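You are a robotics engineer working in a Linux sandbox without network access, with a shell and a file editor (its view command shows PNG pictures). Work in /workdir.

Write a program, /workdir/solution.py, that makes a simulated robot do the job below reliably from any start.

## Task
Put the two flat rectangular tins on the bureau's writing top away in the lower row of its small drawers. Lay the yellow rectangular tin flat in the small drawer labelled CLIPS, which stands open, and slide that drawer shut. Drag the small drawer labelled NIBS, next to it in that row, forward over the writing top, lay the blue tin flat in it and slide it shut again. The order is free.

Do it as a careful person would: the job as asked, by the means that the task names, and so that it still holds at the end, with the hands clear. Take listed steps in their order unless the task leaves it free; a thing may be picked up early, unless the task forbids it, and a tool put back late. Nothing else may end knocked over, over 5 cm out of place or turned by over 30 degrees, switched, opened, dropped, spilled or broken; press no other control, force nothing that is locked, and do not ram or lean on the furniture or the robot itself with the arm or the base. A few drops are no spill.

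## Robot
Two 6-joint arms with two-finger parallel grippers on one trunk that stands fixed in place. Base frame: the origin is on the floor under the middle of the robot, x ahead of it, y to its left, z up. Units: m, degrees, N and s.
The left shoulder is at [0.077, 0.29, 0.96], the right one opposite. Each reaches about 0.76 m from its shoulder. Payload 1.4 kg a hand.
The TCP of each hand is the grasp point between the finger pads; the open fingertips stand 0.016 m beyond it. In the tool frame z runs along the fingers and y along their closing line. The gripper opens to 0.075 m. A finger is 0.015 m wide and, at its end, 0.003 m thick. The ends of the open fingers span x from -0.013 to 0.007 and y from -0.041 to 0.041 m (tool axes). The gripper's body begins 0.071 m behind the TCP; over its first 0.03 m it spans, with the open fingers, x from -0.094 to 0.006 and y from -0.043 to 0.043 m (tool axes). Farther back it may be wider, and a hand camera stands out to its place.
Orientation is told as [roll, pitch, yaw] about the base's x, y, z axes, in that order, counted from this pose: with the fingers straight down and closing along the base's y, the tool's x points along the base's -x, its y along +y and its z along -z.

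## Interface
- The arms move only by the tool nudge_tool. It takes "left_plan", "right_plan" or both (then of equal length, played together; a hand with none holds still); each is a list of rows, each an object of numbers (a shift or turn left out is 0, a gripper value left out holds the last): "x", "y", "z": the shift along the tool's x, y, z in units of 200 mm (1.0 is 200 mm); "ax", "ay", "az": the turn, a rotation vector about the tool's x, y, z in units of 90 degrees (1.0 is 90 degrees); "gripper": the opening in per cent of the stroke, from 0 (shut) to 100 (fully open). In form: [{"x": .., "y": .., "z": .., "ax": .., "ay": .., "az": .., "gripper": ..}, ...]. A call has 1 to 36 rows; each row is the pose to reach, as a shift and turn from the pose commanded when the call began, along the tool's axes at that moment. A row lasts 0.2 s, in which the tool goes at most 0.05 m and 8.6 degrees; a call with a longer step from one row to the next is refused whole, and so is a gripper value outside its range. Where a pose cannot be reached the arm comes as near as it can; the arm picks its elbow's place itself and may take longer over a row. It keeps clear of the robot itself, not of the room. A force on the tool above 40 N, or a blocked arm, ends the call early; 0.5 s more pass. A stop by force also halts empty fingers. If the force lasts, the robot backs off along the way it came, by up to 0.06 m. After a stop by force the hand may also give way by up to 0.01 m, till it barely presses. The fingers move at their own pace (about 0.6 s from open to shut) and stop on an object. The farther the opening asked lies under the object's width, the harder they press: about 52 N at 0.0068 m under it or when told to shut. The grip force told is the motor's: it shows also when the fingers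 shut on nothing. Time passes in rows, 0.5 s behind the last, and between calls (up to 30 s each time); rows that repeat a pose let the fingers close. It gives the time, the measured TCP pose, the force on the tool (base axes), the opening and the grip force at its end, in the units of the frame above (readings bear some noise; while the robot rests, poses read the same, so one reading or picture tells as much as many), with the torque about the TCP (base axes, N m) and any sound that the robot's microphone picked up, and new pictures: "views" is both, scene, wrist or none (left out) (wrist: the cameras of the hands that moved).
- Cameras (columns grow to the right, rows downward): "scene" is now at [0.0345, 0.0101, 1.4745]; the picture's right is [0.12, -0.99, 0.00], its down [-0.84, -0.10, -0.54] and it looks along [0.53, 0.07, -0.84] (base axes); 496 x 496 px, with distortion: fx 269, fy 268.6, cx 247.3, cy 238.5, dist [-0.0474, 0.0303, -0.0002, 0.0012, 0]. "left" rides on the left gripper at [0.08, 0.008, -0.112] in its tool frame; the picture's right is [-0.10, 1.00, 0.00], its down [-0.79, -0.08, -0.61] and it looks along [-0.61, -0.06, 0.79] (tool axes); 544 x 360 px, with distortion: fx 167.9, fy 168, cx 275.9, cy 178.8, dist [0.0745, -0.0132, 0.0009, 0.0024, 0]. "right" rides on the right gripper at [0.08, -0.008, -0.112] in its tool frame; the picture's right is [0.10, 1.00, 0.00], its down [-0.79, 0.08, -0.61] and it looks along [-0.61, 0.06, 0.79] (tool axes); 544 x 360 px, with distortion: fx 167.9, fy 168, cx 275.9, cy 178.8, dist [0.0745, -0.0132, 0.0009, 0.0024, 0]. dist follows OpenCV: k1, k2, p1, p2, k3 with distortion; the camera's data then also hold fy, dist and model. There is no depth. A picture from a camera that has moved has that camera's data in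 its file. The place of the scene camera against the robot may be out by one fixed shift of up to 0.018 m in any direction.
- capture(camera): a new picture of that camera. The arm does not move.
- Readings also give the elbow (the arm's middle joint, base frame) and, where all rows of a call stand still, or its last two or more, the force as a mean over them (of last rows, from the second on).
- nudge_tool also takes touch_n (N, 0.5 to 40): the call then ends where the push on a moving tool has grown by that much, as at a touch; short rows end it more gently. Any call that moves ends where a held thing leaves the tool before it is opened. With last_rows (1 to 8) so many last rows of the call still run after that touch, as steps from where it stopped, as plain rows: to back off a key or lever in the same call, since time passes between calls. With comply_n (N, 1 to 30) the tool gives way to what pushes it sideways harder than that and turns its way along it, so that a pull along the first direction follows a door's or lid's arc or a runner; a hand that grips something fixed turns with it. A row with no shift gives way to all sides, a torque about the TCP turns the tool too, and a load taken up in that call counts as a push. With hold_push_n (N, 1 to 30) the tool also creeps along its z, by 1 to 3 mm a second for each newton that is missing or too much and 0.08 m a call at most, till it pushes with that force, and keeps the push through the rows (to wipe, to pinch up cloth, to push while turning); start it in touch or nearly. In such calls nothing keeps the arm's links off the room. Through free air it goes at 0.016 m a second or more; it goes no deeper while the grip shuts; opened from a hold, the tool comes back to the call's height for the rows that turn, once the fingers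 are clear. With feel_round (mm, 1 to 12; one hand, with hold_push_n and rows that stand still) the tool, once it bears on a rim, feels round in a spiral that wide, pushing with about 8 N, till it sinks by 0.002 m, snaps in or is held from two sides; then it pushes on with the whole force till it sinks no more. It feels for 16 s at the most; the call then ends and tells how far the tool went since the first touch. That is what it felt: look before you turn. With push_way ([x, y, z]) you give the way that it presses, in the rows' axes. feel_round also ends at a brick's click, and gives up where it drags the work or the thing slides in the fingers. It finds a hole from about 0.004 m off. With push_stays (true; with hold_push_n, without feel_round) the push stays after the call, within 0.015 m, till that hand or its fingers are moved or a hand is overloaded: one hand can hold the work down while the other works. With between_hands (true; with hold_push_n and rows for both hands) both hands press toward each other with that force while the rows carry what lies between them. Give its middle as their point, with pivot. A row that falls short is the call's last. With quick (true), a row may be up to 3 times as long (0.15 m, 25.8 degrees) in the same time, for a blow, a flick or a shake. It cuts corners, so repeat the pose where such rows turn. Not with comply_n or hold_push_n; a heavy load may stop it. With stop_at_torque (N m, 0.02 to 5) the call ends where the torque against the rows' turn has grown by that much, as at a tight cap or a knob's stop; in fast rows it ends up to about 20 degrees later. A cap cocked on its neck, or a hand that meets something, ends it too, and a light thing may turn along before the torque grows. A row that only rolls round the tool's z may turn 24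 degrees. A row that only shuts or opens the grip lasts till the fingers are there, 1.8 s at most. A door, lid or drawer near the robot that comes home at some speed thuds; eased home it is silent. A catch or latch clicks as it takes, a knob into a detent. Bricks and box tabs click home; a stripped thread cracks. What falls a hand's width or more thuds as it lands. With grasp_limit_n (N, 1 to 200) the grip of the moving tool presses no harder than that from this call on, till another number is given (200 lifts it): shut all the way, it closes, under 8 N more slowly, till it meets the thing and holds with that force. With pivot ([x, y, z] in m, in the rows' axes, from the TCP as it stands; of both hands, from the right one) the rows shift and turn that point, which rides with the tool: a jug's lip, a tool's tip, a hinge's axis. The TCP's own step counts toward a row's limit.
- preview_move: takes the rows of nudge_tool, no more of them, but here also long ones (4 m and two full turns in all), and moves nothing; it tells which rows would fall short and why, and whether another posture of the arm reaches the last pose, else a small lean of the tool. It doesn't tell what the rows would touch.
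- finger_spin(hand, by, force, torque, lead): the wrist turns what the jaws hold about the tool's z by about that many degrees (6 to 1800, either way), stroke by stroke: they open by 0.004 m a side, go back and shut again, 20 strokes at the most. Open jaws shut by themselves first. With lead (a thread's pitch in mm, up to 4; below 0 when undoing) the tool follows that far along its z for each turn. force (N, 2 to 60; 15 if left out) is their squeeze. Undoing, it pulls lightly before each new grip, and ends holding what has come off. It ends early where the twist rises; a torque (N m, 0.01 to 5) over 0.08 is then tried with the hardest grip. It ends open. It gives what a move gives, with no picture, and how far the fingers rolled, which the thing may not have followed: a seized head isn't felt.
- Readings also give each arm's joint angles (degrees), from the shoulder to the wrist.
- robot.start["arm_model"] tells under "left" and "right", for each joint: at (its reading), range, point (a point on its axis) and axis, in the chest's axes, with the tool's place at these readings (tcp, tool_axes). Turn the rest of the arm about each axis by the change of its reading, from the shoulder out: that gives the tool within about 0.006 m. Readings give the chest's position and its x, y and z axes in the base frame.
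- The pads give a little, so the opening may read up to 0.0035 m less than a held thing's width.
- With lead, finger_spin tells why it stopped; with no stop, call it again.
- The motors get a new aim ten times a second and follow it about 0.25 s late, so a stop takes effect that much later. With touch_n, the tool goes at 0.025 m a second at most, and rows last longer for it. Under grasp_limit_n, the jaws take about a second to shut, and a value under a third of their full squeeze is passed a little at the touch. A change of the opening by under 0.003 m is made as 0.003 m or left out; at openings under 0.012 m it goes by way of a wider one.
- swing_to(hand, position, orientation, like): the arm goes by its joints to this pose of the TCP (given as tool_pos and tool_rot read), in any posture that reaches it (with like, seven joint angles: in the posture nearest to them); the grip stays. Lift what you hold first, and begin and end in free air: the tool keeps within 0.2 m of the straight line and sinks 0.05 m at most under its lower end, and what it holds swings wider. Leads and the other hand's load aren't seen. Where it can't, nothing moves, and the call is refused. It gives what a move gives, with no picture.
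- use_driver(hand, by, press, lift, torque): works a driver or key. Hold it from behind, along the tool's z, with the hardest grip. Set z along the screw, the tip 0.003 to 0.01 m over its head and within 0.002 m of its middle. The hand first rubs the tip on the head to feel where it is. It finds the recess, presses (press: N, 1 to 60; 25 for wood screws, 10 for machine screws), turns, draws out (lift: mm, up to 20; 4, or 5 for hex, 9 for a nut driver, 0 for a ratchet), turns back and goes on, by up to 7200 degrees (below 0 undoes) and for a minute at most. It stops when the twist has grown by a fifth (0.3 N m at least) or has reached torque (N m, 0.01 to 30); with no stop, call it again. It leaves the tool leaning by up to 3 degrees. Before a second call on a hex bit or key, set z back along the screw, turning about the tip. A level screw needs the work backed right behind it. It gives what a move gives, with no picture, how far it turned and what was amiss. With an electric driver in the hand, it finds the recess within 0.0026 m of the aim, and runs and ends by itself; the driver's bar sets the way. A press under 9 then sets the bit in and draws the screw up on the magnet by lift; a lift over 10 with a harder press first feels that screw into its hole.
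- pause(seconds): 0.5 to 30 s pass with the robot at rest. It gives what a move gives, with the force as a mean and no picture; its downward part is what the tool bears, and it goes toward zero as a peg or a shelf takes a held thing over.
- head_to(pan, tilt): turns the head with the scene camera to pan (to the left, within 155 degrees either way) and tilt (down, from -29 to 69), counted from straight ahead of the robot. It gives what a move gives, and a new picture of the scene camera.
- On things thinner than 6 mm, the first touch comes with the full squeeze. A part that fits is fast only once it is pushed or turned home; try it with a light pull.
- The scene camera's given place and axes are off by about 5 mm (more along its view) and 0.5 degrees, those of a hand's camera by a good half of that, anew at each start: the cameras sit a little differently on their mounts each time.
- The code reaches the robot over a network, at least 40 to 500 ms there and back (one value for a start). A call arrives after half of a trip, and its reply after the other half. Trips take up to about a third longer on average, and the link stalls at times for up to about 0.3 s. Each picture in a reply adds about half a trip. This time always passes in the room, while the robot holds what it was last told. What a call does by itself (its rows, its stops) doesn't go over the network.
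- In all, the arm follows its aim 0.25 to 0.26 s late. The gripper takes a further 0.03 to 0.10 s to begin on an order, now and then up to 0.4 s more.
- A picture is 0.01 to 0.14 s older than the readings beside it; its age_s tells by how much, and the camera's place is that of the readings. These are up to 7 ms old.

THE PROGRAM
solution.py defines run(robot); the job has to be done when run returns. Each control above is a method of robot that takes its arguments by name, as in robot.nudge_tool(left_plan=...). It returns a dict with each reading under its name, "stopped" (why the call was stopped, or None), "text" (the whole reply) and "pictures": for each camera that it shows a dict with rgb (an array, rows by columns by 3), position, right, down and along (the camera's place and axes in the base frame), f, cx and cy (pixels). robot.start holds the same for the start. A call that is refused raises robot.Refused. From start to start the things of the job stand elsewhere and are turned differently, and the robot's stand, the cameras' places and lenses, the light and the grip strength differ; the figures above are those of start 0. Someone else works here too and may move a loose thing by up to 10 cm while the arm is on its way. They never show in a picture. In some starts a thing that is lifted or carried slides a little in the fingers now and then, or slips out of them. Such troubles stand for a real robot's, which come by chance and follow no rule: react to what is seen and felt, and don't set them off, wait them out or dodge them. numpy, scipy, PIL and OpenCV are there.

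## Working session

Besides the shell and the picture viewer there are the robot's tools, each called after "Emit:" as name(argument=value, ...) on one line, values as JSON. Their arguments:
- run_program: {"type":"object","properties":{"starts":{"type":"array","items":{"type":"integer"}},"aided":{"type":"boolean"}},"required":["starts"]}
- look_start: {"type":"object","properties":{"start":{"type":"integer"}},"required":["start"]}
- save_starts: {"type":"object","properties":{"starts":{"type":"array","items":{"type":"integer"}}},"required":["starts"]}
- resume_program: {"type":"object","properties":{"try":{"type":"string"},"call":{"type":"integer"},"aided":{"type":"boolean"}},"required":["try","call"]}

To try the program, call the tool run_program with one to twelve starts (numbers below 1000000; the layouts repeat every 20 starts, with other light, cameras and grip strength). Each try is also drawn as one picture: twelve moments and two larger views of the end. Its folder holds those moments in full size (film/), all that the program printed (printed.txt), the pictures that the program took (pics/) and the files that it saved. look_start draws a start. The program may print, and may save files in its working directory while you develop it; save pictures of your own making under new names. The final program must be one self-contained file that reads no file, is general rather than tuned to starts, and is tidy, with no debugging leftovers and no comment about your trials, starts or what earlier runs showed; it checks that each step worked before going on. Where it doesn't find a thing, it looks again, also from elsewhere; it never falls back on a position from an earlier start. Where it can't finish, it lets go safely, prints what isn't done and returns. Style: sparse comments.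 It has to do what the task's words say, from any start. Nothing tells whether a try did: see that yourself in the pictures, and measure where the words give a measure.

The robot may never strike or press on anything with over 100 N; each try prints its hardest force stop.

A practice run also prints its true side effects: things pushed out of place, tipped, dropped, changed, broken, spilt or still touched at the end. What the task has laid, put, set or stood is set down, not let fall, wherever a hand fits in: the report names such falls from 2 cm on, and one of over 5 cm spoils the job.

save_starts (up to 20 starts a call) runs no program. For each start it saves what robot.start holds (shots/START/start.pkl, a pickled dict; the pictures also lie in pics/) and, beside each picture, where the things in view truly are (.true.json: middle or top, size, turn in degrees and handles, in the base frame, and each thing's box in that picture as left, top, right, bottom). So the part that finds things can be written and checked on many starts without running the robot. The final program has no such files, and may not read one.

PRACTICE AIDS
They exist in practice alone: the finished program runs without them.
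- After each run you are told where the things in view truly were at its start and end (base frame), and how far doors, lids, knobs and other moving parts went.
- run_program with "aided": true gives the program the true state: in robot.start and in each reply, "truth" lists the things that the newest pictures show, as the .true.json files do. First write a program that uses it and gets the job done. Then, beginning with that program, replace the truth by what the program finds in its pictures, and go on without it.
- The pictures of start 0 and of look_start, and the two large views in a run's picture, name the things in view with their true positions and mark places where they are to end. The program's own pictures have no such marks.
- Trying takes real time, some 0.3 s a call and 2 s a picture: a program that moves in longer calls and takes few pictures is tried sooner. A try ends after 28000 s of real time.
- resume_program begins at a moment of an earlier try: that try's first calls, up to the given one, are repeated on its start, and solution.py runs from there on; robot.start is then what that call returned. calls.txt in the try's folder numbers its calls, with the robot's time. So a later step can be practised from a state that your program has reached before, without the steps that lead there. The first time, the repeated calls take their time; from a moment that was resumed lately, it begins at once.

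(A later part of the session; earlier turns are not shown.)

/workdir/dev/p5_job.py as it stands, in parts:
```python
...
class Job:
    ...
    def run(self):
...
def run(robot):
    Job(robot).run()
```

View /workdir/runs/042_start159/film.png

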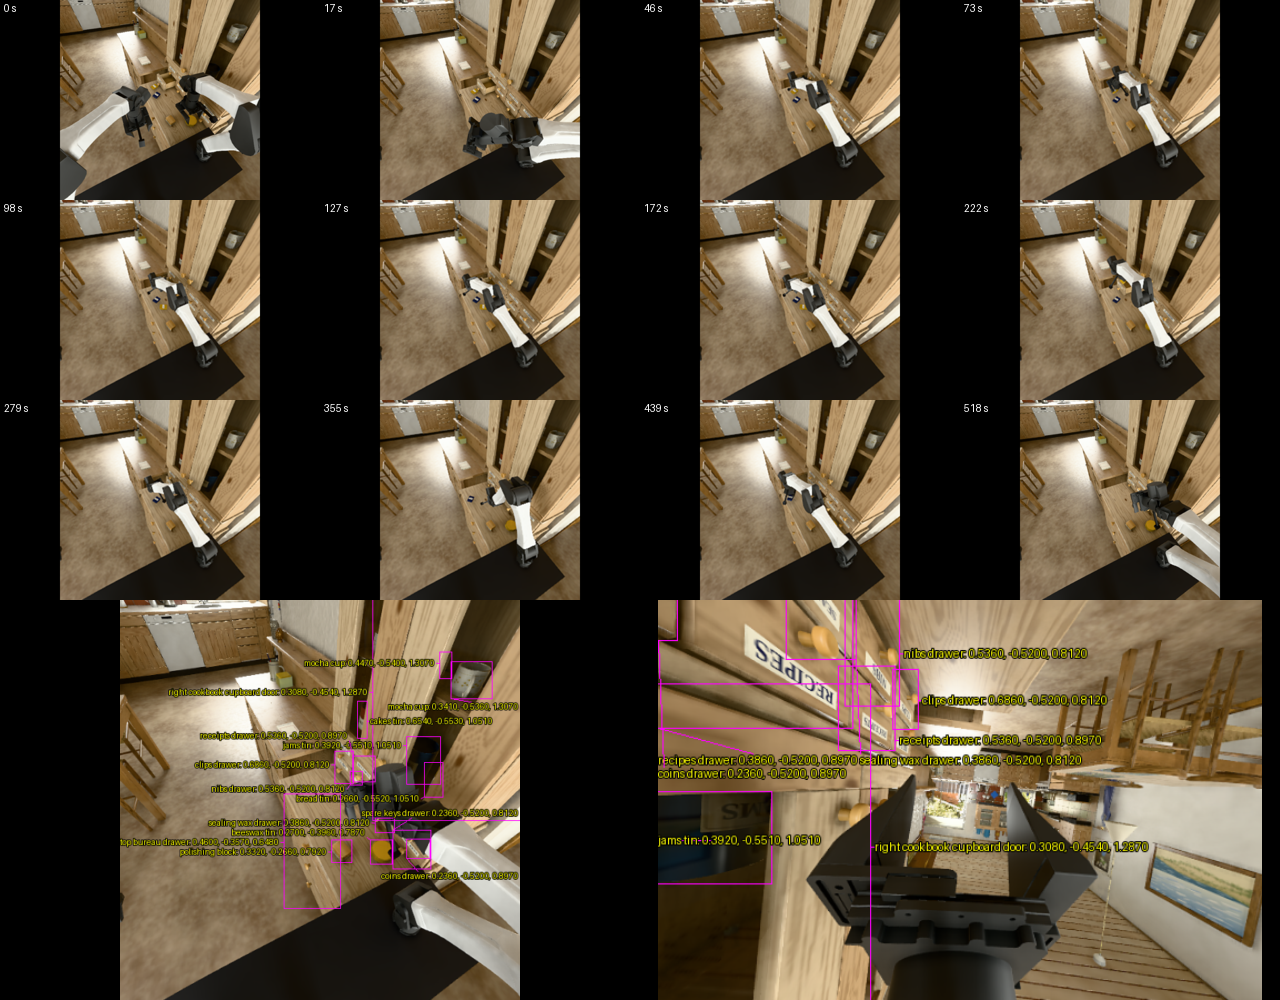

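```bash
cd /workdir/dev; cat p5_job.py
```

```text
from p4_plan import *  # BUILD-DROP


# ---------------------------------------------------------------- the job

class Job:
    def __init__(self, robot):
        self.robot = robot
        self.arms = [Arm(robot, "left"), Arm(robot, "right")]
        self.desk = Desk()
        self.active = None
        self.loose = list(DRAWER_OF)
        self.left_open = list(COLUMN)
        self.taken = None
        self.missed = None
        self.sinks = {}
        self.looks = 0

    # ------------------------------------------------------------ moving and looking

    def find_bureau(self):
        for arm in self.arms:
            arm.follow([PARKED])
        pan = self.robot.start["head pan, tilt"][0]
        nearer = self.arms[0 if pan > 0 else 1]
        for swing, tilt in ((0, 48.0), (0, 35.0), (-40, 48.0), (40, 48.0), (-100, 48.0), (100, 48.0)):
            # A parked arm may hide some of the labels from the head.
            for inward in (0, 60):
                if inward or self.active:
                    nearer.follow([PARKED + (inward, 0, 0, 0, 0, 0)])
                self.active = nearer if inward else None
                reply = self.robot.head_to(pan=float(np.clip(pan + swing, -150, 150)), tilt=tilt)
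                bureau = find_bureau(View(reply["pictures"]["scene"]))
                trace("bureau", bureau is not None and (bureau[:2, 3] * 1000, round(heading(bureau), 1)))  # BUILD-DROP
                if bureau is not None:
                    for arm in self.arms:
                        arm.bureau = bureau
                    return
        raise Failure("the bureau was not found")

    def move(self, arm, q, gap=None, without=None, step=0.025):
        """Takes an arm through free air to a joint pose, with the other one parked."""
        if self.active not in (None, arm):
            self.move(self.active, PARKED, FULL_GAP)
        self.active = arm
        later = gap is not None and gap > arm.gap + 0.002 and clearance(arm, arm.q, self.desk, gap) < 0.008
        width, margin = arm.gap if later else max(gap or 0, arm.gap), 0.02 if arm.located else 0.04
        for count in range(4):
            goal = lookout(arm, self.desk, TOP_PROBES[0], 0.05, count) if count else q
            path = route(arm, self.desk, goal, width, arm.held, without, margin)
            if path is not None and count:
                trace("  detour")  # BUILD-DROP
                self.check(arm, arm.follow(path, step))
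                path = route(arm, self.desk, q, width, arm.held, without, margin)
            if path is not None:
                self.check(arm, arm.follow(path, step, None if later else gap))
                if later:
                    arm.grip(gap)
                return
        arm.fails_at(q)
        raise Setback("no free way for the %s arm" % arm.name)

    def reach(self, arm, T, step=0.01, within=0.0025):
        """Takes the tool straight to a pose nearby."""
        self.check(arm, arm.follow([arm.joints(T)], step))
        self.check(arm, arm.settle(arm.joints(T), within))

    def check(self, arm, stopped):
        if arm.held is not None:
            if stopped:
                arm.grip(0)
            if abs(arm.gap - arm.width) > 0.007:
                arm.held = None
                raise Setback("the tin slipped out of the fingers")
        if stopped:
            arm.fails_at(arm.goal)
            raise Setback(stopped)

    def look(self, arm):
        """Takes a picture and brings the hand's pose, the drawers and a carried tin up to date."""
        view, desk, located = arm.picture(), self.desk, arm.located
        if arm.held is not None:
            self.see_held(arm, view, self.taken[0])
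        if arm.correct(view, desk.labels(), desk.screens()):
            for name in COLUMN:
                slid = drawer_opening(view, arm.tool() @ arm.mount, name, desk.screens(name))
                if slid is not None:
                    trace("  " + name, round(slid * 1000, 1))  # BUILD-DROP
                    desk.slid[name] = float(np.clip(slid, 0, TRAVEL))
                    desk.unsure.discard(name)
        trace("look", arm, desk)  # BUILD-DROP
        if located and not arm.located:
            desk.unsure.update(COLUMN)
            raise Setback("the labels are not where the %s hand expects them" % arm.name)
        return view

    def see_held(self, arm, view, colour):
        """Notes where a carried tin is if it has plainly slid in the fingers."""
        tip = pose((0, 0, 0.01), np.eye(3))

        def held(p):
            return nudged(tip, p) @ inverse(tip) @ arm.held

        camera, screens = arm.tool() @ arm.mount, self.desk.screens()
        image, fits = tint(view, camera, colour), []
        for spread in ((0.0005, 0.0005, 0.0005, 0.5), (0.005, 0.001, 0.005, 15)):
            fits.append(fit_tin(view, image, camera, lambda p: arm.tool() @ held(p), np.array(spread), screens))
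        (_, seen, stayed, _), (p, _, slid, _) = fits
        trace("  held", p * (1000, 1000, 1000, 1), round(seen, 2), round(stayed, 2), round(slid, 2))  # BUILD-DROP
        if seen > 0.6 and slid > max(stayed + 0.2, 0.75):
            arm.held = held(p)
        blank_out(view, [apply(inverse(arm.mount) @ arm.held, TIN_POINTS)], 5)

    def spot(self, arm, view, colour):
        tin = find_tin(view, arm.tool() @ arm.mount, colour, self.desk.screens(), self.desk.tins.get(colour))
        trace("  spot", colour, None if tin is None else (tin[:2, 3] * 1000, round(heading(tin), 1)))  # BUILD-DROP
        if tin is not None:
            self.desk.tins[colour] = tin
        return tin

    def look_at(self, arm, probes, afresh):
        """A picture of the probes by an arm that has found its true pose, or None."""
        for count in range(3):
            self.looks += 1
            if not arm.located:
                arm.errors = arm.steady
            margin, seed = 0.03 if arm.located else 0.06, self.looks if afresh or count else 0
            self.move(arm, lookout(arm, self.desk, probes, margin, seed), FULL_GAP)
            view = self.look(arm)
            if arm.located:
                return view
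        return None

    def look_round(self, probes, tries):
        """Yields pictures of the probes from one place after another."""
        middle = probes.mean(0)
        arms = sorted(self.arms, key=lambda arm: arm.distance(middle) - 0.08 * (arm is self.active))
        arms = [arm for arm in arms if arm is arms[0] or arm.distance(middle) < 0.72]
        for count in range(tries):
            arm = arms[count // 2 % len(arms)]
            view = self.look_at(arm, probes, count > 0)
            if view:
                yield arm, view

    def survey(self, colour):
        """Looks for a tin on the writing top."""
        self.desk.tins.pop(colour, None)
        for probes, tries in zip(TOP_PROBES, (2, 4)):
            for arm, view in self.look_round(probes, tries):
                for other in self.loose:
                    self.spot(arm, view, other)
                if colour in self.desk.tins:
                    return True
        return False

    def ready(self, arm):
        """Lets an arm find its true pose before it works near anything."""
        if not arm.located and not any(self.look_at(arm, TOP_PROBES[0], afresh) for afresh in (False, True)):
            raise Failure("the %s hand does not see the drawers" % arm.name)

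    def measure(self, name):
        """How far a drawer stands out."""
        y, z = grid(COLUMN[name] + np.linspace(-0.045, 0.045, 5), LABEL_Z[0] + np.array([-0.01, 0.01]))
        views = self.look_round(np.c_[0 * y - self.desk.slid[name] - 0.003, y, z], 6)
        while name in self.desk.unsure:
            if next(views, None) is None:
                raise Failure("the label of the %s drawer is not seen" % name)
        return self.desk.slid[name]

    def in_drawer(self, colour):
        name = DRAWER_OF[colour]
        if self.measure(name) < 0.06:
            return False
        x, y = grid(np.linspace(-0.075, -0.035, 5), COLUMN[name] + np.linspace(-0.035, 0.035, 5))
        for arm, view in self.look_round(np.c_[x, y, 0 * x + FLOOR + 2 * TIN_HALF[2]], 4):
            inside = lies_inside(view, arm.tool() @ arm.mount, colour, self.desk.drawers() + CABINET_BOXES)
            trace("  inside", inside)  # BUILD-DROP
            if inside:
                return True
        return False

    # ------------------------------------------------------------ choosing grasps

    def sink(self, arm, name, side, tilt, along):
        """How far the middle of a tin held that way has still to sink when its end meets the drawer's floor."""
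        distance = arm.distance((-0.05, COLUMN[name], FLOOR))
        if distance > 0.74:
            return np.inf
        key = arm.name, name, round(distance / 0.006), side % 2, tilt, round(along, 4)
        if key not in self.sinks:
            bare = self.desk.changed(**{name: TRAVEL})
            bare.tins = {}
            sink = laying(arm, bare, name, inverse(grasp(side, tilt, along)), grip_width(side))[1]
            self.sinks[key] = sink if sink < MOST_SINK else np.inf
        return self.sinks[key]

    def best_grasp(self, colour):
        """The least sink, with its arm and grasp, for a tin where it lies now."""
        name, tin = DRAWER_OF[colour], self.desk.tins[colour]
        desk, options = self.desk.changed(**{name: TRAVEL}), [(np.inf, np.inf, None, None)]
        for arm in self.arms:
            farthest = {}
            for side, tilt, along, room in grasps(arm, desk, colour, tin):
                if 10 <= tilt <= 40 and farthest.setdefault((side, tilt), along) == along:
                    sink = self.sink(arm, name, side, tilt, along)
                    ease = min(joint_room(arm.joints(tin @ grasp(side, tilt, along))), 14)
                    cost = sink + 0.003 * (side % 2) - 0.0004 * ease - 0.4 * min(room, 0.01)
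                    options.append((cost, sink, arm, (side, tilt, along)))
        return min(options, key=lambda option: option[0])[1:]

    def places(self, colour, keep_free):
        """Poses for a tin on the free writing top, each with the sink that it promises."""
        name = DRAWER_OF[colour]
        desk = self.desk.changed(**{name: TRAVEL})
        x, y, yaw = grid(np.arange(-0.245, -0.16, 0.015), np.arange(-0.11, 0.2, 0.025), np.arange(-180, 180, 15.0))
        places = pose(np.c_[x, y, 0 * x + TOP + TIN_HALF[2]], turn(2, yaw))
        corners = apply(places, TIN_POINTS)
        free = box_distance(corners, desk.obstacles(colour)).min(1) > 0.025
        free &= box_distance(corners, keep_free).min(1) > 0.015
        free &= (corners[..., 0].min(1) > TOP_X[0] + 0.012) & (corners[..., 1].max(1) < TOP_Y[1] - 0.025)
        places = places[free]
        # Where the way has to be cleared, any place is better than none.
        value = np.full(len(places), 2 * MOST_SINK if keep_free else np.inf)
        for arm in self.arms:
            for tilt in np.arange(10.0, 41, 5):
                sink = self.sink(arm, name, 0, tilt, FAR_END[0])
                for side in (0, 2):
                    T = places @ grasp(side, tilt, FAR_END[0])
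                    # A place should do also if the tin ends up a little off.
                    ease = joint_room(arm.joints(T))
                    worth = sink + 0.001 * np.maximum(14 - ease, 0)
                    better = np.flatnonzero((value > worth) & (ease > 5))
                    better = better[grasp_room(arm, desk, colour, T[better], side) > 0.012]
                    value[better] = worth[better]
        return places[value < 1], value[value < 1]

    def best_place(self, colour, keep_free):
        """The least sink after setting the tin down elsewhere, with the arm, grasp and place for that."""
        tin, (places, value) = self.desk.tins[colour], self.places(colour, keep_free)
        options = [(np.inf, np.inf, None, None, None)]
        for arm in self.arms if len(places) else ():
            found = grasps(arm, self.desk, colour, tin)
            for side in range(4):
                own = sorted((0.0001 * tilt + 0.15 * abs(along + 0.005) - 0.5 * min(room, 0.012), tilt, along)
                             for s, tilt, along, room in found if s == side)
                for cost, tilt, along in own[:1] + own[4::6]:
                    fits = grasp_room(arm, self.desk, colour, places @ grasp(side, tilt, along), side) > 0.008
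                    cost += 0.004 * (side % 2) + 0.002 * (arm is not self.active)
                    total = np.where(fits, value + cost + 0.01 * travel(tin, places), np.inf)
                    best = np.argmin(total)
                    if fits[best]:
                        options.append((total[best], value[best], arm, (side, tilt, along), places[best]))
        return min(options, key=lambda option: option[0])[1:]

    def best_hold(self, name, hold, inmost, desk, preferred):
        """The arm and the parameters for pulling or pushing a drawer."""
        arms = [arm for arm in self.arms if arm.distance((-0.02 - inmost, COLUMN[name], KNOB_Z)) < 0.77]
        options = [(*handling(arm, desk, name, hold, inmost), arm) for arm in arms]
        trace("hold", [(o[0], round(o[1] * 1000, 1), o[3].name) for o in options])  # BUILD-DROP
        options = [option for option in options if option[1] > 0.0005]
        if not options:
            raise Failure("the %s drawer is out of reach" % name)
        p, _, _, arm = max(options, key=lambda option: option[2] + 0.002 * (option[3] is preferred))
        return arm, p

    # ------------------------------------------------------------ tins

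    def pick(self, arm, colour, grip):
        self.ready(arm)
        planned, gap = self.desk.tins[colour], open_width(grip[0])
        self.move(arm, arm.joints(backed(planned @ grasp(*grip), HOVER)), gap, colour)
        try:
            planned = self.aim(arm, colour, planned, 0.02, True)
            self.reach(arm, backed(planned @ grasp(*grip), 0.018), within=0.004)
            planned = self.aim(arm, colour, planned, 0.012)
            self.reach(arm, planned @ grasp(*grip))
            planned = self.aim(arm, colour, planned, 0.012)
            self.check(arm, arm.settle(arm.joints(planned @ grasp(*grip)), 0.005))
            arm.grip(0)
            arm.width = grip_width(grip[0]) - 0.001
            trace("  gripped", arm.gap)  # BUILD-DROP
            if abs(arm.gap - arm.width) > 0.004:
                self.check(arm, "the fingers did not close on the tin")
        except Setback:
            arm.grip(gap)
            arm.follow([arm.joints(backed(arm.tool(), 0.025))], 0.012)
            raise
        held = inverse(arm.tool()) @ planned
        arm.held = inverse(grasp(*grip))
        arm.held[[0, 2], 3] = held[[0, 2], 3]
        self.taken = colour, grip, planned
        del self.desk.tins[colour]
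        self.check(arm, arm.follow([lifted(arm, self.desk, arm.tool())], 0.01))
        self.look(arm)

    def aim(self, arm, colour, planned, leeway, first=False):
        """The pose of the tin that is about to be taken, after another look at it."""
        tin = self.spot(arm, self.look(arm), colour)
        if tin is None:
            # A tin that has been found again where it was missed before is just hard to see from here.
            if first and (self.missed is None or np.linalg.norm((self.missed - planned)[:3, 3]) > 0.008):
                self.missed = self.desk.tins.pop(colour)
                raise Setback("the tin is not seen where it lay")
            return planned
        turned = (heading(tin) - heading(planned) + 90) % 180 - 90
        if np.linalg.norm((tin - planned)[:3, 3]) > leeway or abs(turned) > 24:
            raise Setback("the tin lies elsewhere now")
        return pose(tin[:3, 3], turn(2, heading(planned) + turned / 3))

    def set_down(self, arm, place):
        colour, grip, _ = self.taken
        T = place @ grasp(*grip)
        self.move(arm, lifted(arm, self.desk, T), step=0.02)
        self.look(arm)
        up = (T @ arm.held)[:3, 2]
        lean = np.clip(np.degrees(np.arctan2(np.cross(up, UP) @ T[:3, 1], up[2])), -15, 15)
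        T = nudged(T, np.array([0, 0, 0, -lean]))
        lowest = apply(T, np.vstack([apply(arm.held, TIN_POINTS), finger_points(arm.width)]))[:, 2].min()
        T = shifted(T, (TOP - 0.001 - lowest) * UP)
        self.reach(arm, T, 0.008, 0.006)
        self.desk.tins[colour] = place
        arm.held = None
        arm.grip(open_width(grip[0]))
        self.check(arm, arm.follow([arm.joints(backed(T, HOVER))], 0.012))
        self.spot(arm, self.look(arm), colour)

    def lay(self, arm, name):
        """Lowers the carried tin into a drawer and lets go of it there."""
        planned = goal = None
        for _ in range(6):
            if planned is not arm.held or joint_room(arm.joints(goal)) < -1:
                planned = arm.held
                goal, sink = laying(arm, self.desk, name, planned, arm.width)
                trace("laying", goal[:3, 3] * 1000, round(sink * 1000, 1))  # BUILD-DROP
                if sink > MOST_SINK + 0.007:
                    break
                above, middle = way_in(arm, self.desk, goal, planned, arm.width)
                self.move(arm, arm.joints(above), step=0.02)
                self.look(arm)
                continue
            try:
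                self.check(arm, arm.settle(arm.joints(above), 0.004))
                self.reach(arm, middle, 0.008, 0.004)
                self.look(arm)
                self.check(arm, arm.settle(arm.joints(middle), 0.003))
                self.check(arm, arm.follow([arm.joints(goal)], 0.008))
                if (arm.tool() - goal)[2, 3] > 0.003:
                    self.check(arm, arm.settle(arm.joints(goal), 0.003, 1))
                miss = (arm.tool() - goal)[:3, 3]
                trace("release", miss * 1000, (arm.tool() @ arm.held)[:3, 3] * 1000)  # BUILD-DROP
                if miss[2] < 0.012 and np.linalg.norm(miss[:2]) < 0.012:
                    arm.held = None
                    arm.grip(arm.gap + RELEASE)
                    return
            finally:
                for T in (middle, above)[int(arm.tool()[2, 3] > middle[2, 3]):]:
                    arm.follow([arm.joints(T)], 0.008)
            self.check(arm, None)
            self.look(arm)
        raise Setback("the tin cannot be brought down in the drawer")

    # ------------------------------------------------------------ drawers

    def slide(self, arm, name, poses, start, end, force):
        """Moves a drawer with the tool, in stages that make up for the arm's give; with a force, on to its stop."""
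        pulls = end > start
        self.desk.unsure.add(name)
        try:
            for count, slid in enumerate(np.linspace(start, end, 2 + int(abs(end - start) / 0.026))[1:]):
                stopped = arm.follow([arm.joints(poses(slid))], 0.008, keep=count > 0)
                if pulls and arm.gap < 0.007:
                    raise Setback("the knob slipped out of the fingers")
                self.check(arm, stopped)
            if force:
                arm.press(-0.025 - 0.0015 * force if pulls else 0.062, force)
        finally:
            slid = float(np.clip(poses(0)[0, 3] - arm.tool()[0, 3], 0, TRAVEL))
            self.desk.slid[name] = slid if pulls else min(slid, self.desk.slid[name])
            arm.relax()

    def pull(self, arm, name, p, force):
        self.ready(arm)
        T = on_knob(name, self.desk.slid[name], p)
        self.move(arm, arm.joints(shifted(T, -0.04 * T[:3, 2])), KNOB_GAP)
        try:
            for back in (0.02, 0):
                self.look(arm)
                T = on_knob(name, self.desk.slid[name], p)
                self.reach(arm, shifted(T, -back * T[:3, 2]), 0.008, 0.004 if back else 0.0025)
            arm.grip(0, 45)
            trace("  knob", arm.gap)  # BUILD-DROP
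            if not 0.007 < arm.gap < 0.026:
                self.check(arm, "the fingers did not close on the knob")
            start = self.desk.slid[name]
            self.slide(arm, name, lambda slid: on_knob(name, slid, p), start, max(TRAVEL - 0.006, start + 0.001), force)
        finally:
            arm.grip(KNOB_GAP, 45)
            T = on_knob(name, self.desk.slid[name], p)
            arm.follow([arm.joints(shifted(T, -0.035 * T[:3, 2]), JOINT_LOW[2] + 2)], 0.012)
        self.look(arm)

    def push(self, name, end, force=None):
        arm, p = self.best_hold(name, on_front, 0 if force else end, self.desk, self.active)
        self.ready(arm)
        self.move(arm, arm.joints(on_front(name, self.desk.slid[name] + 0.022, p)), 0.0)
        self.look(arm)
        try:
            self.slide(arm, name, lambda slid: on_front(name, slid, p), self.desk.slid[name] + 0.022, end, force)
        finally:
            arm.follow([arm.joints(on_front(name, self.desk.slid[name] + 0.035, p))], 0.012)
        self.look(arm)

    def shut(self, name):
        for force, leeway in ((10, 0), (17, 0.0006), (24, 0.0015), (30, 0.002), (None, 0.002)):
            with suppress(Setback):
                if self.measure(name) <= leeway:
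                    self.left_open.remove(name)
                    return
                if force:
                    self.push(name, 0.004, force)
        raise Failure("the %s drawer does not shut" % name)

    # ------------------------------------------------------------ the whole

    def put_away(self, colour):
        """Gets a tin into its drawer step by step, starting afresh after each setback."""
        name, moves, pulls, puller, pushed, laid = DRAWER_OF[colour], 0, 0, None, False, False
        self.desk.tins.pop(colour, None)
        for _ in range(20):
            try:
                self.put_back()
                if laid and self.in_drawer(colour):
                    return
                if colour not in self.desk.tins and not self.survey(colour):
                    if self.in_drawer(colour):
                        return
                    if laid:
                        print("The %s tin was let go in the %s drawer, but is not seen lying flat." % (colour, name))
                        return
                    raise Failure("the %s tin is not seen" % colour)
                laid, slid = False, self.measure(name)
                is_open, keep_free = slid > TRAVEL - 0.004 * max(pulls, 1), []
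                if not is_open:
                    bare = self.desk.changed()
                    del bare.tins[colour]
                    puller, hold = self.best_hold(name, on_knob, slid, bare, puller or self.active)
                    keep_free = sweep(name, hold)
                blocks = box_distance(apply(self.desk.tins[colour], TIN_POINTS), keep_free).min() < 0.005
                sink, arm, grip = self.best_grasp(colour)
                trace("direct", colour, round(sink * 1000, 1), arm and arm.name, grip, blocks)  # BUILD-DROP
                if blocks or sink > (0.027 if moves < 2 else MOST_SINK):
                    better, mover, first_grip, place = self.best_place(colour, keep_free)
                    trace("staged", round(better * 1000, 1), mover and mover.name, first_grip, place is not None and (place[:2, 3] * 1000, round(heading(place))))  # BUILD-DROP
                    if better < (np.inf if blocks else sink - 0.006):
                        self.pick(mover, colour, first_grip)
                        self.set_down(mover, place)
                        moves += 1
                        continue
                if blocks:
                    raise Failure("the %s tin lies in the way of its drawer and cannot be taken there" % colour)
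                if is_open and sink == np.inf:
                    if pushed:
                        raise Failure("the %s tin cannot be taken where it lies" % colour)
                    # The open drawer may keep the hand from the tin.
                    pushed = True
                    self.push(name, 0.04)
                elif not is_open:
                    pulls += 1
                    self.pull(puller, name, hold, min(5 * pulls ** 2, 25))
                elif not arm.located:
                    self.ready(arm)
                else:
                    self.pick(arm, colour, grip)
                    self.lay(arm, name)
                    laid = True
            except Setback as setback:  # BUILD-DROP
                trace("SETBACK", setback)  # BUILD-DROP
            except Setback:
                continue
        raise Failure("the %s tin went wrong too often" % colour)

    def put_back(self):
        if self.active is not None and self.active.held is not None:
            self.set_down(self.active, self.taken[2])

    def attempt(self, step, *arguments):
        self.sinks = {}
        for arm in self.arms:
            arm.failed, arm.shunned = [], []
        try:
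            step(*arguments)
        except (Failure, ValueError, self.robot.Refused) as failure:
            trace("FAILURE", failure)  # BUILD-DROP
            print("Trouble:", failure)
            return False
        return True

    def let_go(self, arm):
        """Lowers a carried tin onto whatever is under it and opens the fingers there."""
        tin = apply(arm.tool() @ arm.held, TIN_POINTS)
        arm.follow([arm.joints(shifted(arm.tool(), (TOP - tin[:, 2].min()) * UP))], 0.008)
        arm.held = None
        arm.grip(arm.gap + RELEASE)

    def withdraw(self):
        """Frees the hand that has worked last and takes it away from the bureau."""
        arm = self.active
        if arm is None:
            return
        if not any(self.attempt(self.put_back) for _ in range(2)) and arm.held is not None:
            self.attempt(self.let_go, arm)
        any(self.attempt(self.move, arm, PARKED, FULL_GAP) for _ in range(3))

    def run(self):
        if self.attempt(self.find_bureau):
            # What fails at first may work once the other tin is out of the way.
            for colour in 2 * list(DRAWER_OF):
                if colour in self.loose and self.attempt(self.put_away, colour):
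                    self.loose.remove(colour)
                    self.desk.tins.pop(colour, None)
                if colour not in self.loose and DRAWER_OF[colour] in self.left_open:
                    self.attempt(self.shut, DRAWER_OF[colour])
            self.withdraw()
        for colour, name in DRAWER_OF.items():
            if colour in self.loose:
                print("Not done: the %s tin is not seen lying in the %s drawer." % (colour, name))
            if name in self.left_open and (self.desk.slid[name] > 0.002 or name in self.desk.unsure):
                print("Not done: the %s drawer is not shut." % name)


def run(robot):
    Job(robot).run()
```

```bash
cd /workdir/runs; sed -n 1,120p 042_start159/calls.txt | cut -c1-60 | paste - - - ; python3 - <<'E'
import glob,cv2,numpy as np
def sheet(run,lo,hi,out):
    ps=[p for p in sorted(glob.glob(f'/workdir/runs/{run}/pics/*.png')) if 'scene' not in p and lo<=int(p.split('/')[-1][:3])<=hi]
    ims=[]
    for p in ps:
        i=cv2.resize(cv2.imread(p),(408,270)); cv2.putText(i,p.split('/')[-1],(4,16),0,.55,(0,255,255),2); ims.append(i)
    while len(ims)%4: ims.append(ims[0]*0)
    cv2.imwrite(out,np.vstack([np.hstack(ims[i:i+4]) for i in range(0,len(ims),4)]))
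sheet('042_start159',13,116,'/tmp/a.png')
E
```

```text
1 5.0 s nudge_tool	2 8.7 s nudge_tool	3 10.1 s head_to
4 15.4 s nudge_tool	5 16.7 s head_to	6 24.8 s nudge_tool
7 25.1 s capture	8 33.3 s nudge_tool	9 33.5 s capture
10 36.6 s nudge_tool	11 39.4 s nudge_tool	12 42.5 s nudge_tool
13 45.7 s nudge_tool	14 47.5 s nudge_tool	15 50.4 s nudge_tool
16 50.7 s capture	17 54.2 s nudge_tool	18 54.5 s capture
19 60.1 s nudge_tool	20 60.4 s capture	21 63.1 s nudge_tool
22 63.4 s capture	23 66.2 s nudge_tool	24 67.9 s nudge_tool
25 68.2 s capture	26 70.2 s nudge_tool	27 72.6 s nudge_tool
28 72.9 s capture	29 78.6 s nudge_tool	30 78.9 s capture
31 81.7 s nudge_tool	32 82.9 s nudge_tool	33 85.6 s nudge_tool
34 85.9 s capture	35 91.6 s nudge_tool	36 91.9 s capture
37 94.6 s nudge_tool	38 94.9 s capture	39 97.7 s nudge_tool
40 99.3 s nudge_tool	41 100.9 s nudge_tool	42 102.0 s nudge_tool
43 104.7 s nudge_tool	44 107.8 s nudge_tool	45 109.0 s nudge_tool
46 110.0 s swing_to	47 111.8 s nudge_tool	48 113.1 s nudge_tool
49 115.7 s nudge_tool	50 116.0 s capture	51 119.6 s nudge_tool
52 120.0 s capture	53 123.5 s nudge_tool	54 123.8 s capture
55 126.5 s nudge_tool	56 126.9 s capture	57 129.6 s nudge_tool
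58 131.2 s nudge_tool	59 132.4 s nudge_tool	60 134.6 s nudge_tool
61 137.1 s nudge_tool	62 144.0 s nudge_tool	63 145.0 s swing_to
64 146.8 s nudge_tool	65 148.0 s nudge_tool	66 150.8 s nudge_tool
67 151.1 s capture	68 154.6 s nudge_tool	69 154.8 s capture
70 159.8 s nudge_tool	71 160.1 s capture	72 162.8 s nudge_tool
73 163.1 s capture	74 165.8 s nudge_tool	75 167.4 s nudge_tool
76 169.1 s nudge_tool	77 170.7 s nudge_tool	78 172.3 s nudge_tool
79 174.5 s nudge_tool	80 182.6 s nudge_tool	81 184.4 s nudge_tool
82 185.6 s nudge_tool	83 188.7 s nudge_tool	84 188.9 s capture
85 192.4 s nudge_tool	86 192.7 s capture	87 200.4 s nudge_tool
88 200.8 s capture	89 203.5 s nudge_tool	90 203.8 s capture
91 206.4 s nudge_tool	92 206.8 s capture	93 208.8 s nudge_tool
94 211.2 s nudge_tool	95 211.7 s capture	96 221.7 s nudge_tool
97 223.9 s nudge_tool	98 224.2 s capture	99 228.1 s nudge_tool
100 228.4 s capture	101 233.0 s nudge_tool	102 234.6 s nudge_tool
103 235.8 s nudge_tool	104 240.0 s nudge_tool	105 243.3 s nudge_tool
106 249.7 s nudge_tool	107 250.1 s capture	108 256.0 s nudge_tool
109 256.3 s capture	110 259.8 s nudge_tool	111 262.8 s nudge_tool
112 266.0 s nudge_tool	113 268.8 s nudge_tool	114 271.5 s nudge_tool
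115 273.1 s nudge_tool	116 274.2 s swing_to	117 276.0 s nudge_tool
118 278.6 s nudge_tool	119 278.8 s capture	120 282.7 s nudge_tool
```

View /tmp/a.png

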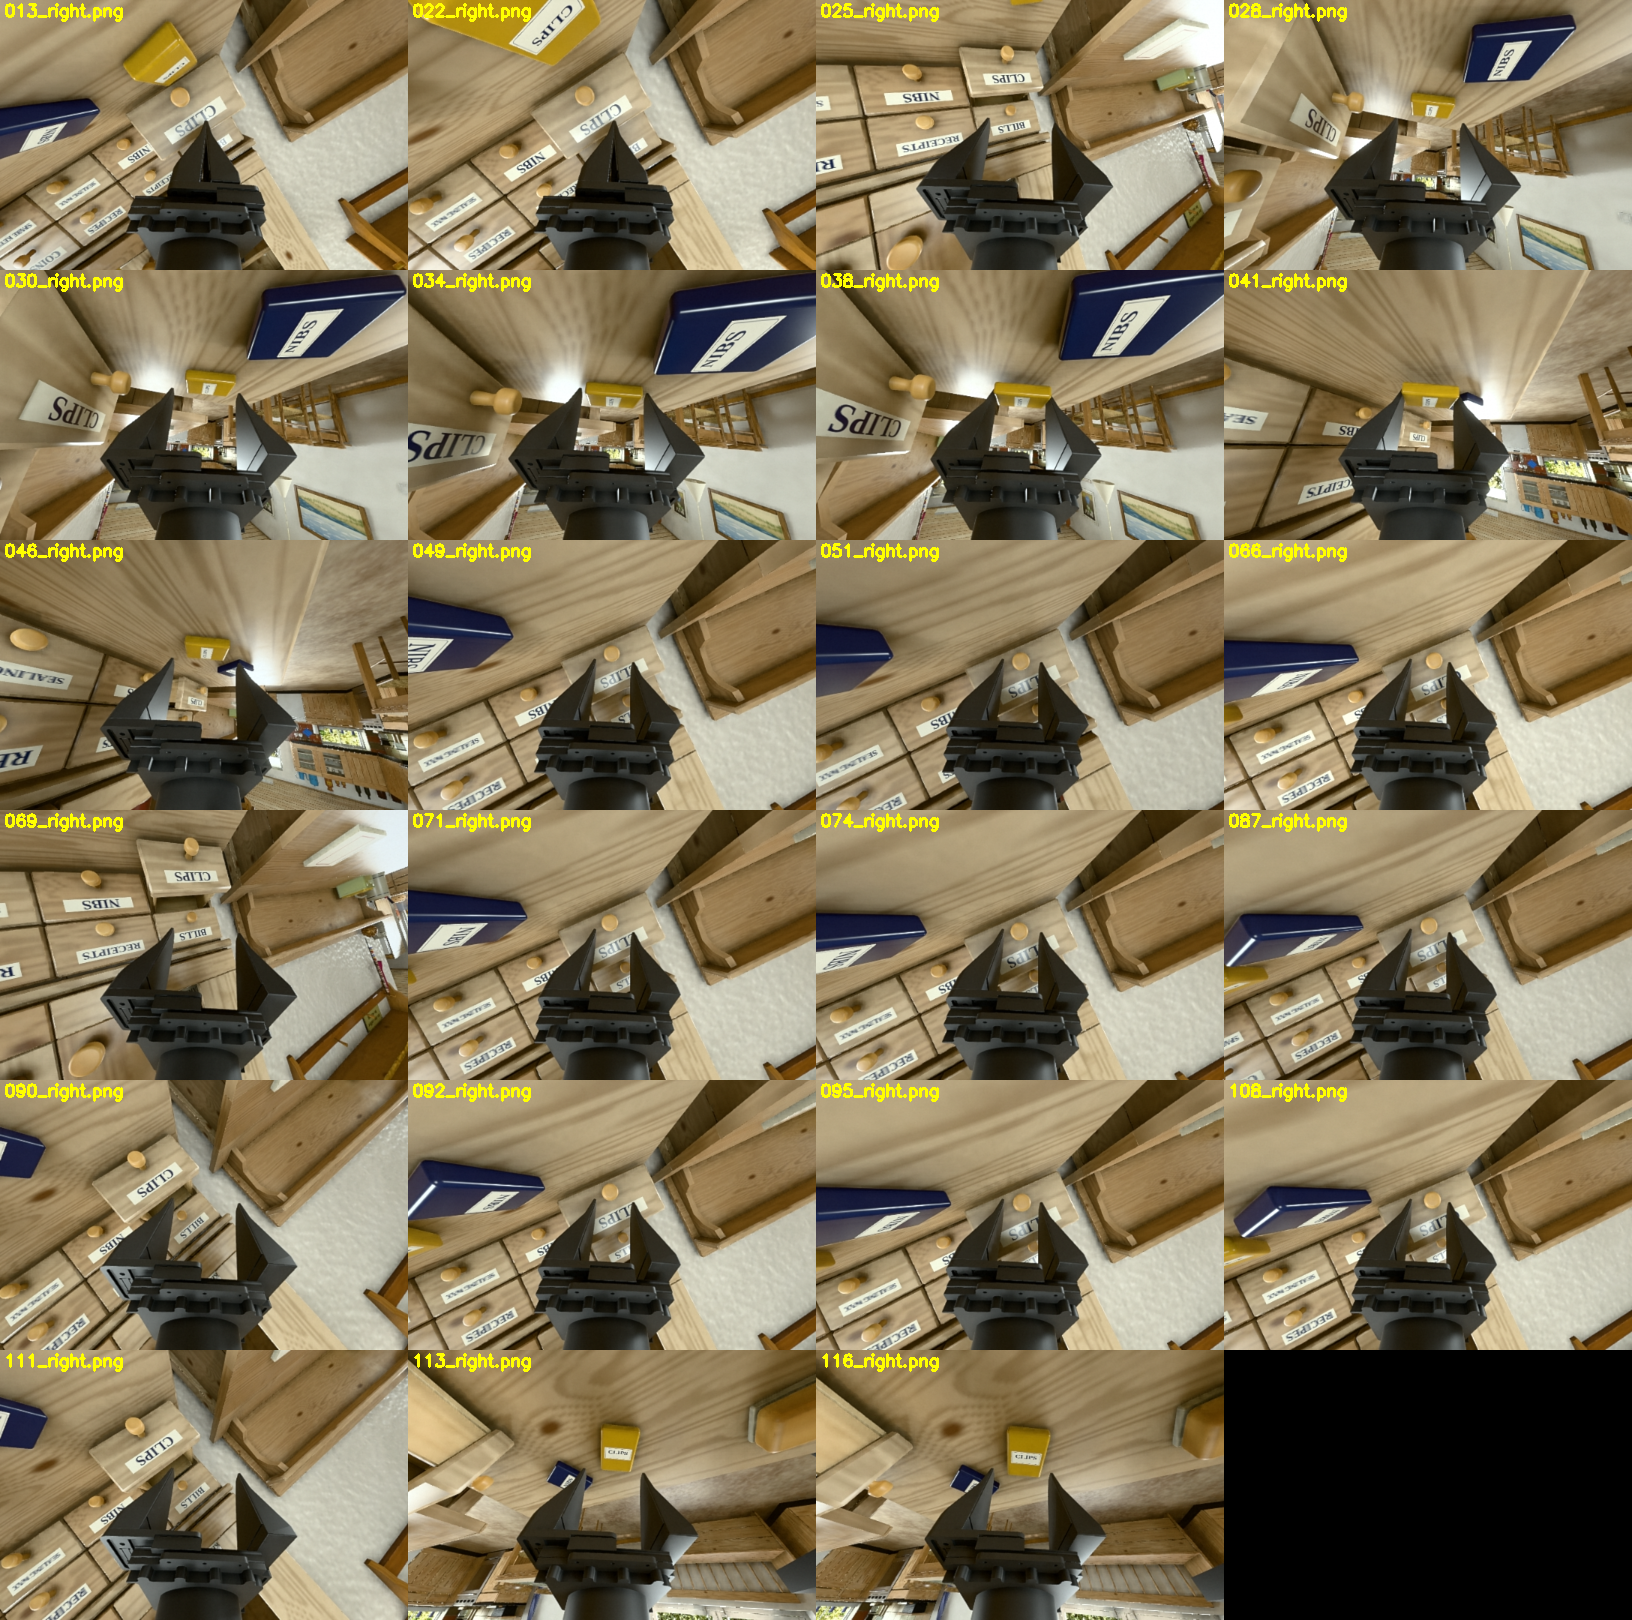

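```bash
cd /workdir/runs; python3 - <<'E'
import glob,cv2,numpy as np
def sheet(run,lo,out):
    ps=[p for p in sorted(glob.glob(f'/workdir/runs/{run}/pics/*.png')) if 'scene' not in p and lo<=int(p.split('/')[-1][:3])]
    ims=[]
    for p in ps:
        i=cv2.resize(cv2.imread(p)[20:290,92:452],(200,150),interpolation=cv2.INTER_AREA); cv2.putText(i,run[-3:]+' '+p.split('/')[-1][:5],(3,13),0,.45,(0,255,255),1); ims.append(i)
    while len(ims)%9: ims.append(ims[0]*0)
    return np.vstack([np.hstack(ims[i:i+9]) for i in range(0,len(ims),9)])
for k,(a,b) in enumerate([(150,151),(152,153),(154,155),(156,157),(158,159)]):
    cv2.imwrite(f'/tmp/s{k}.png',np.vstack([sheet(f'042_start{a}',1,0),sheet(f'042_start{b}',113 if b==159 else 1,0)]))
E
```

```text
(no output)
```

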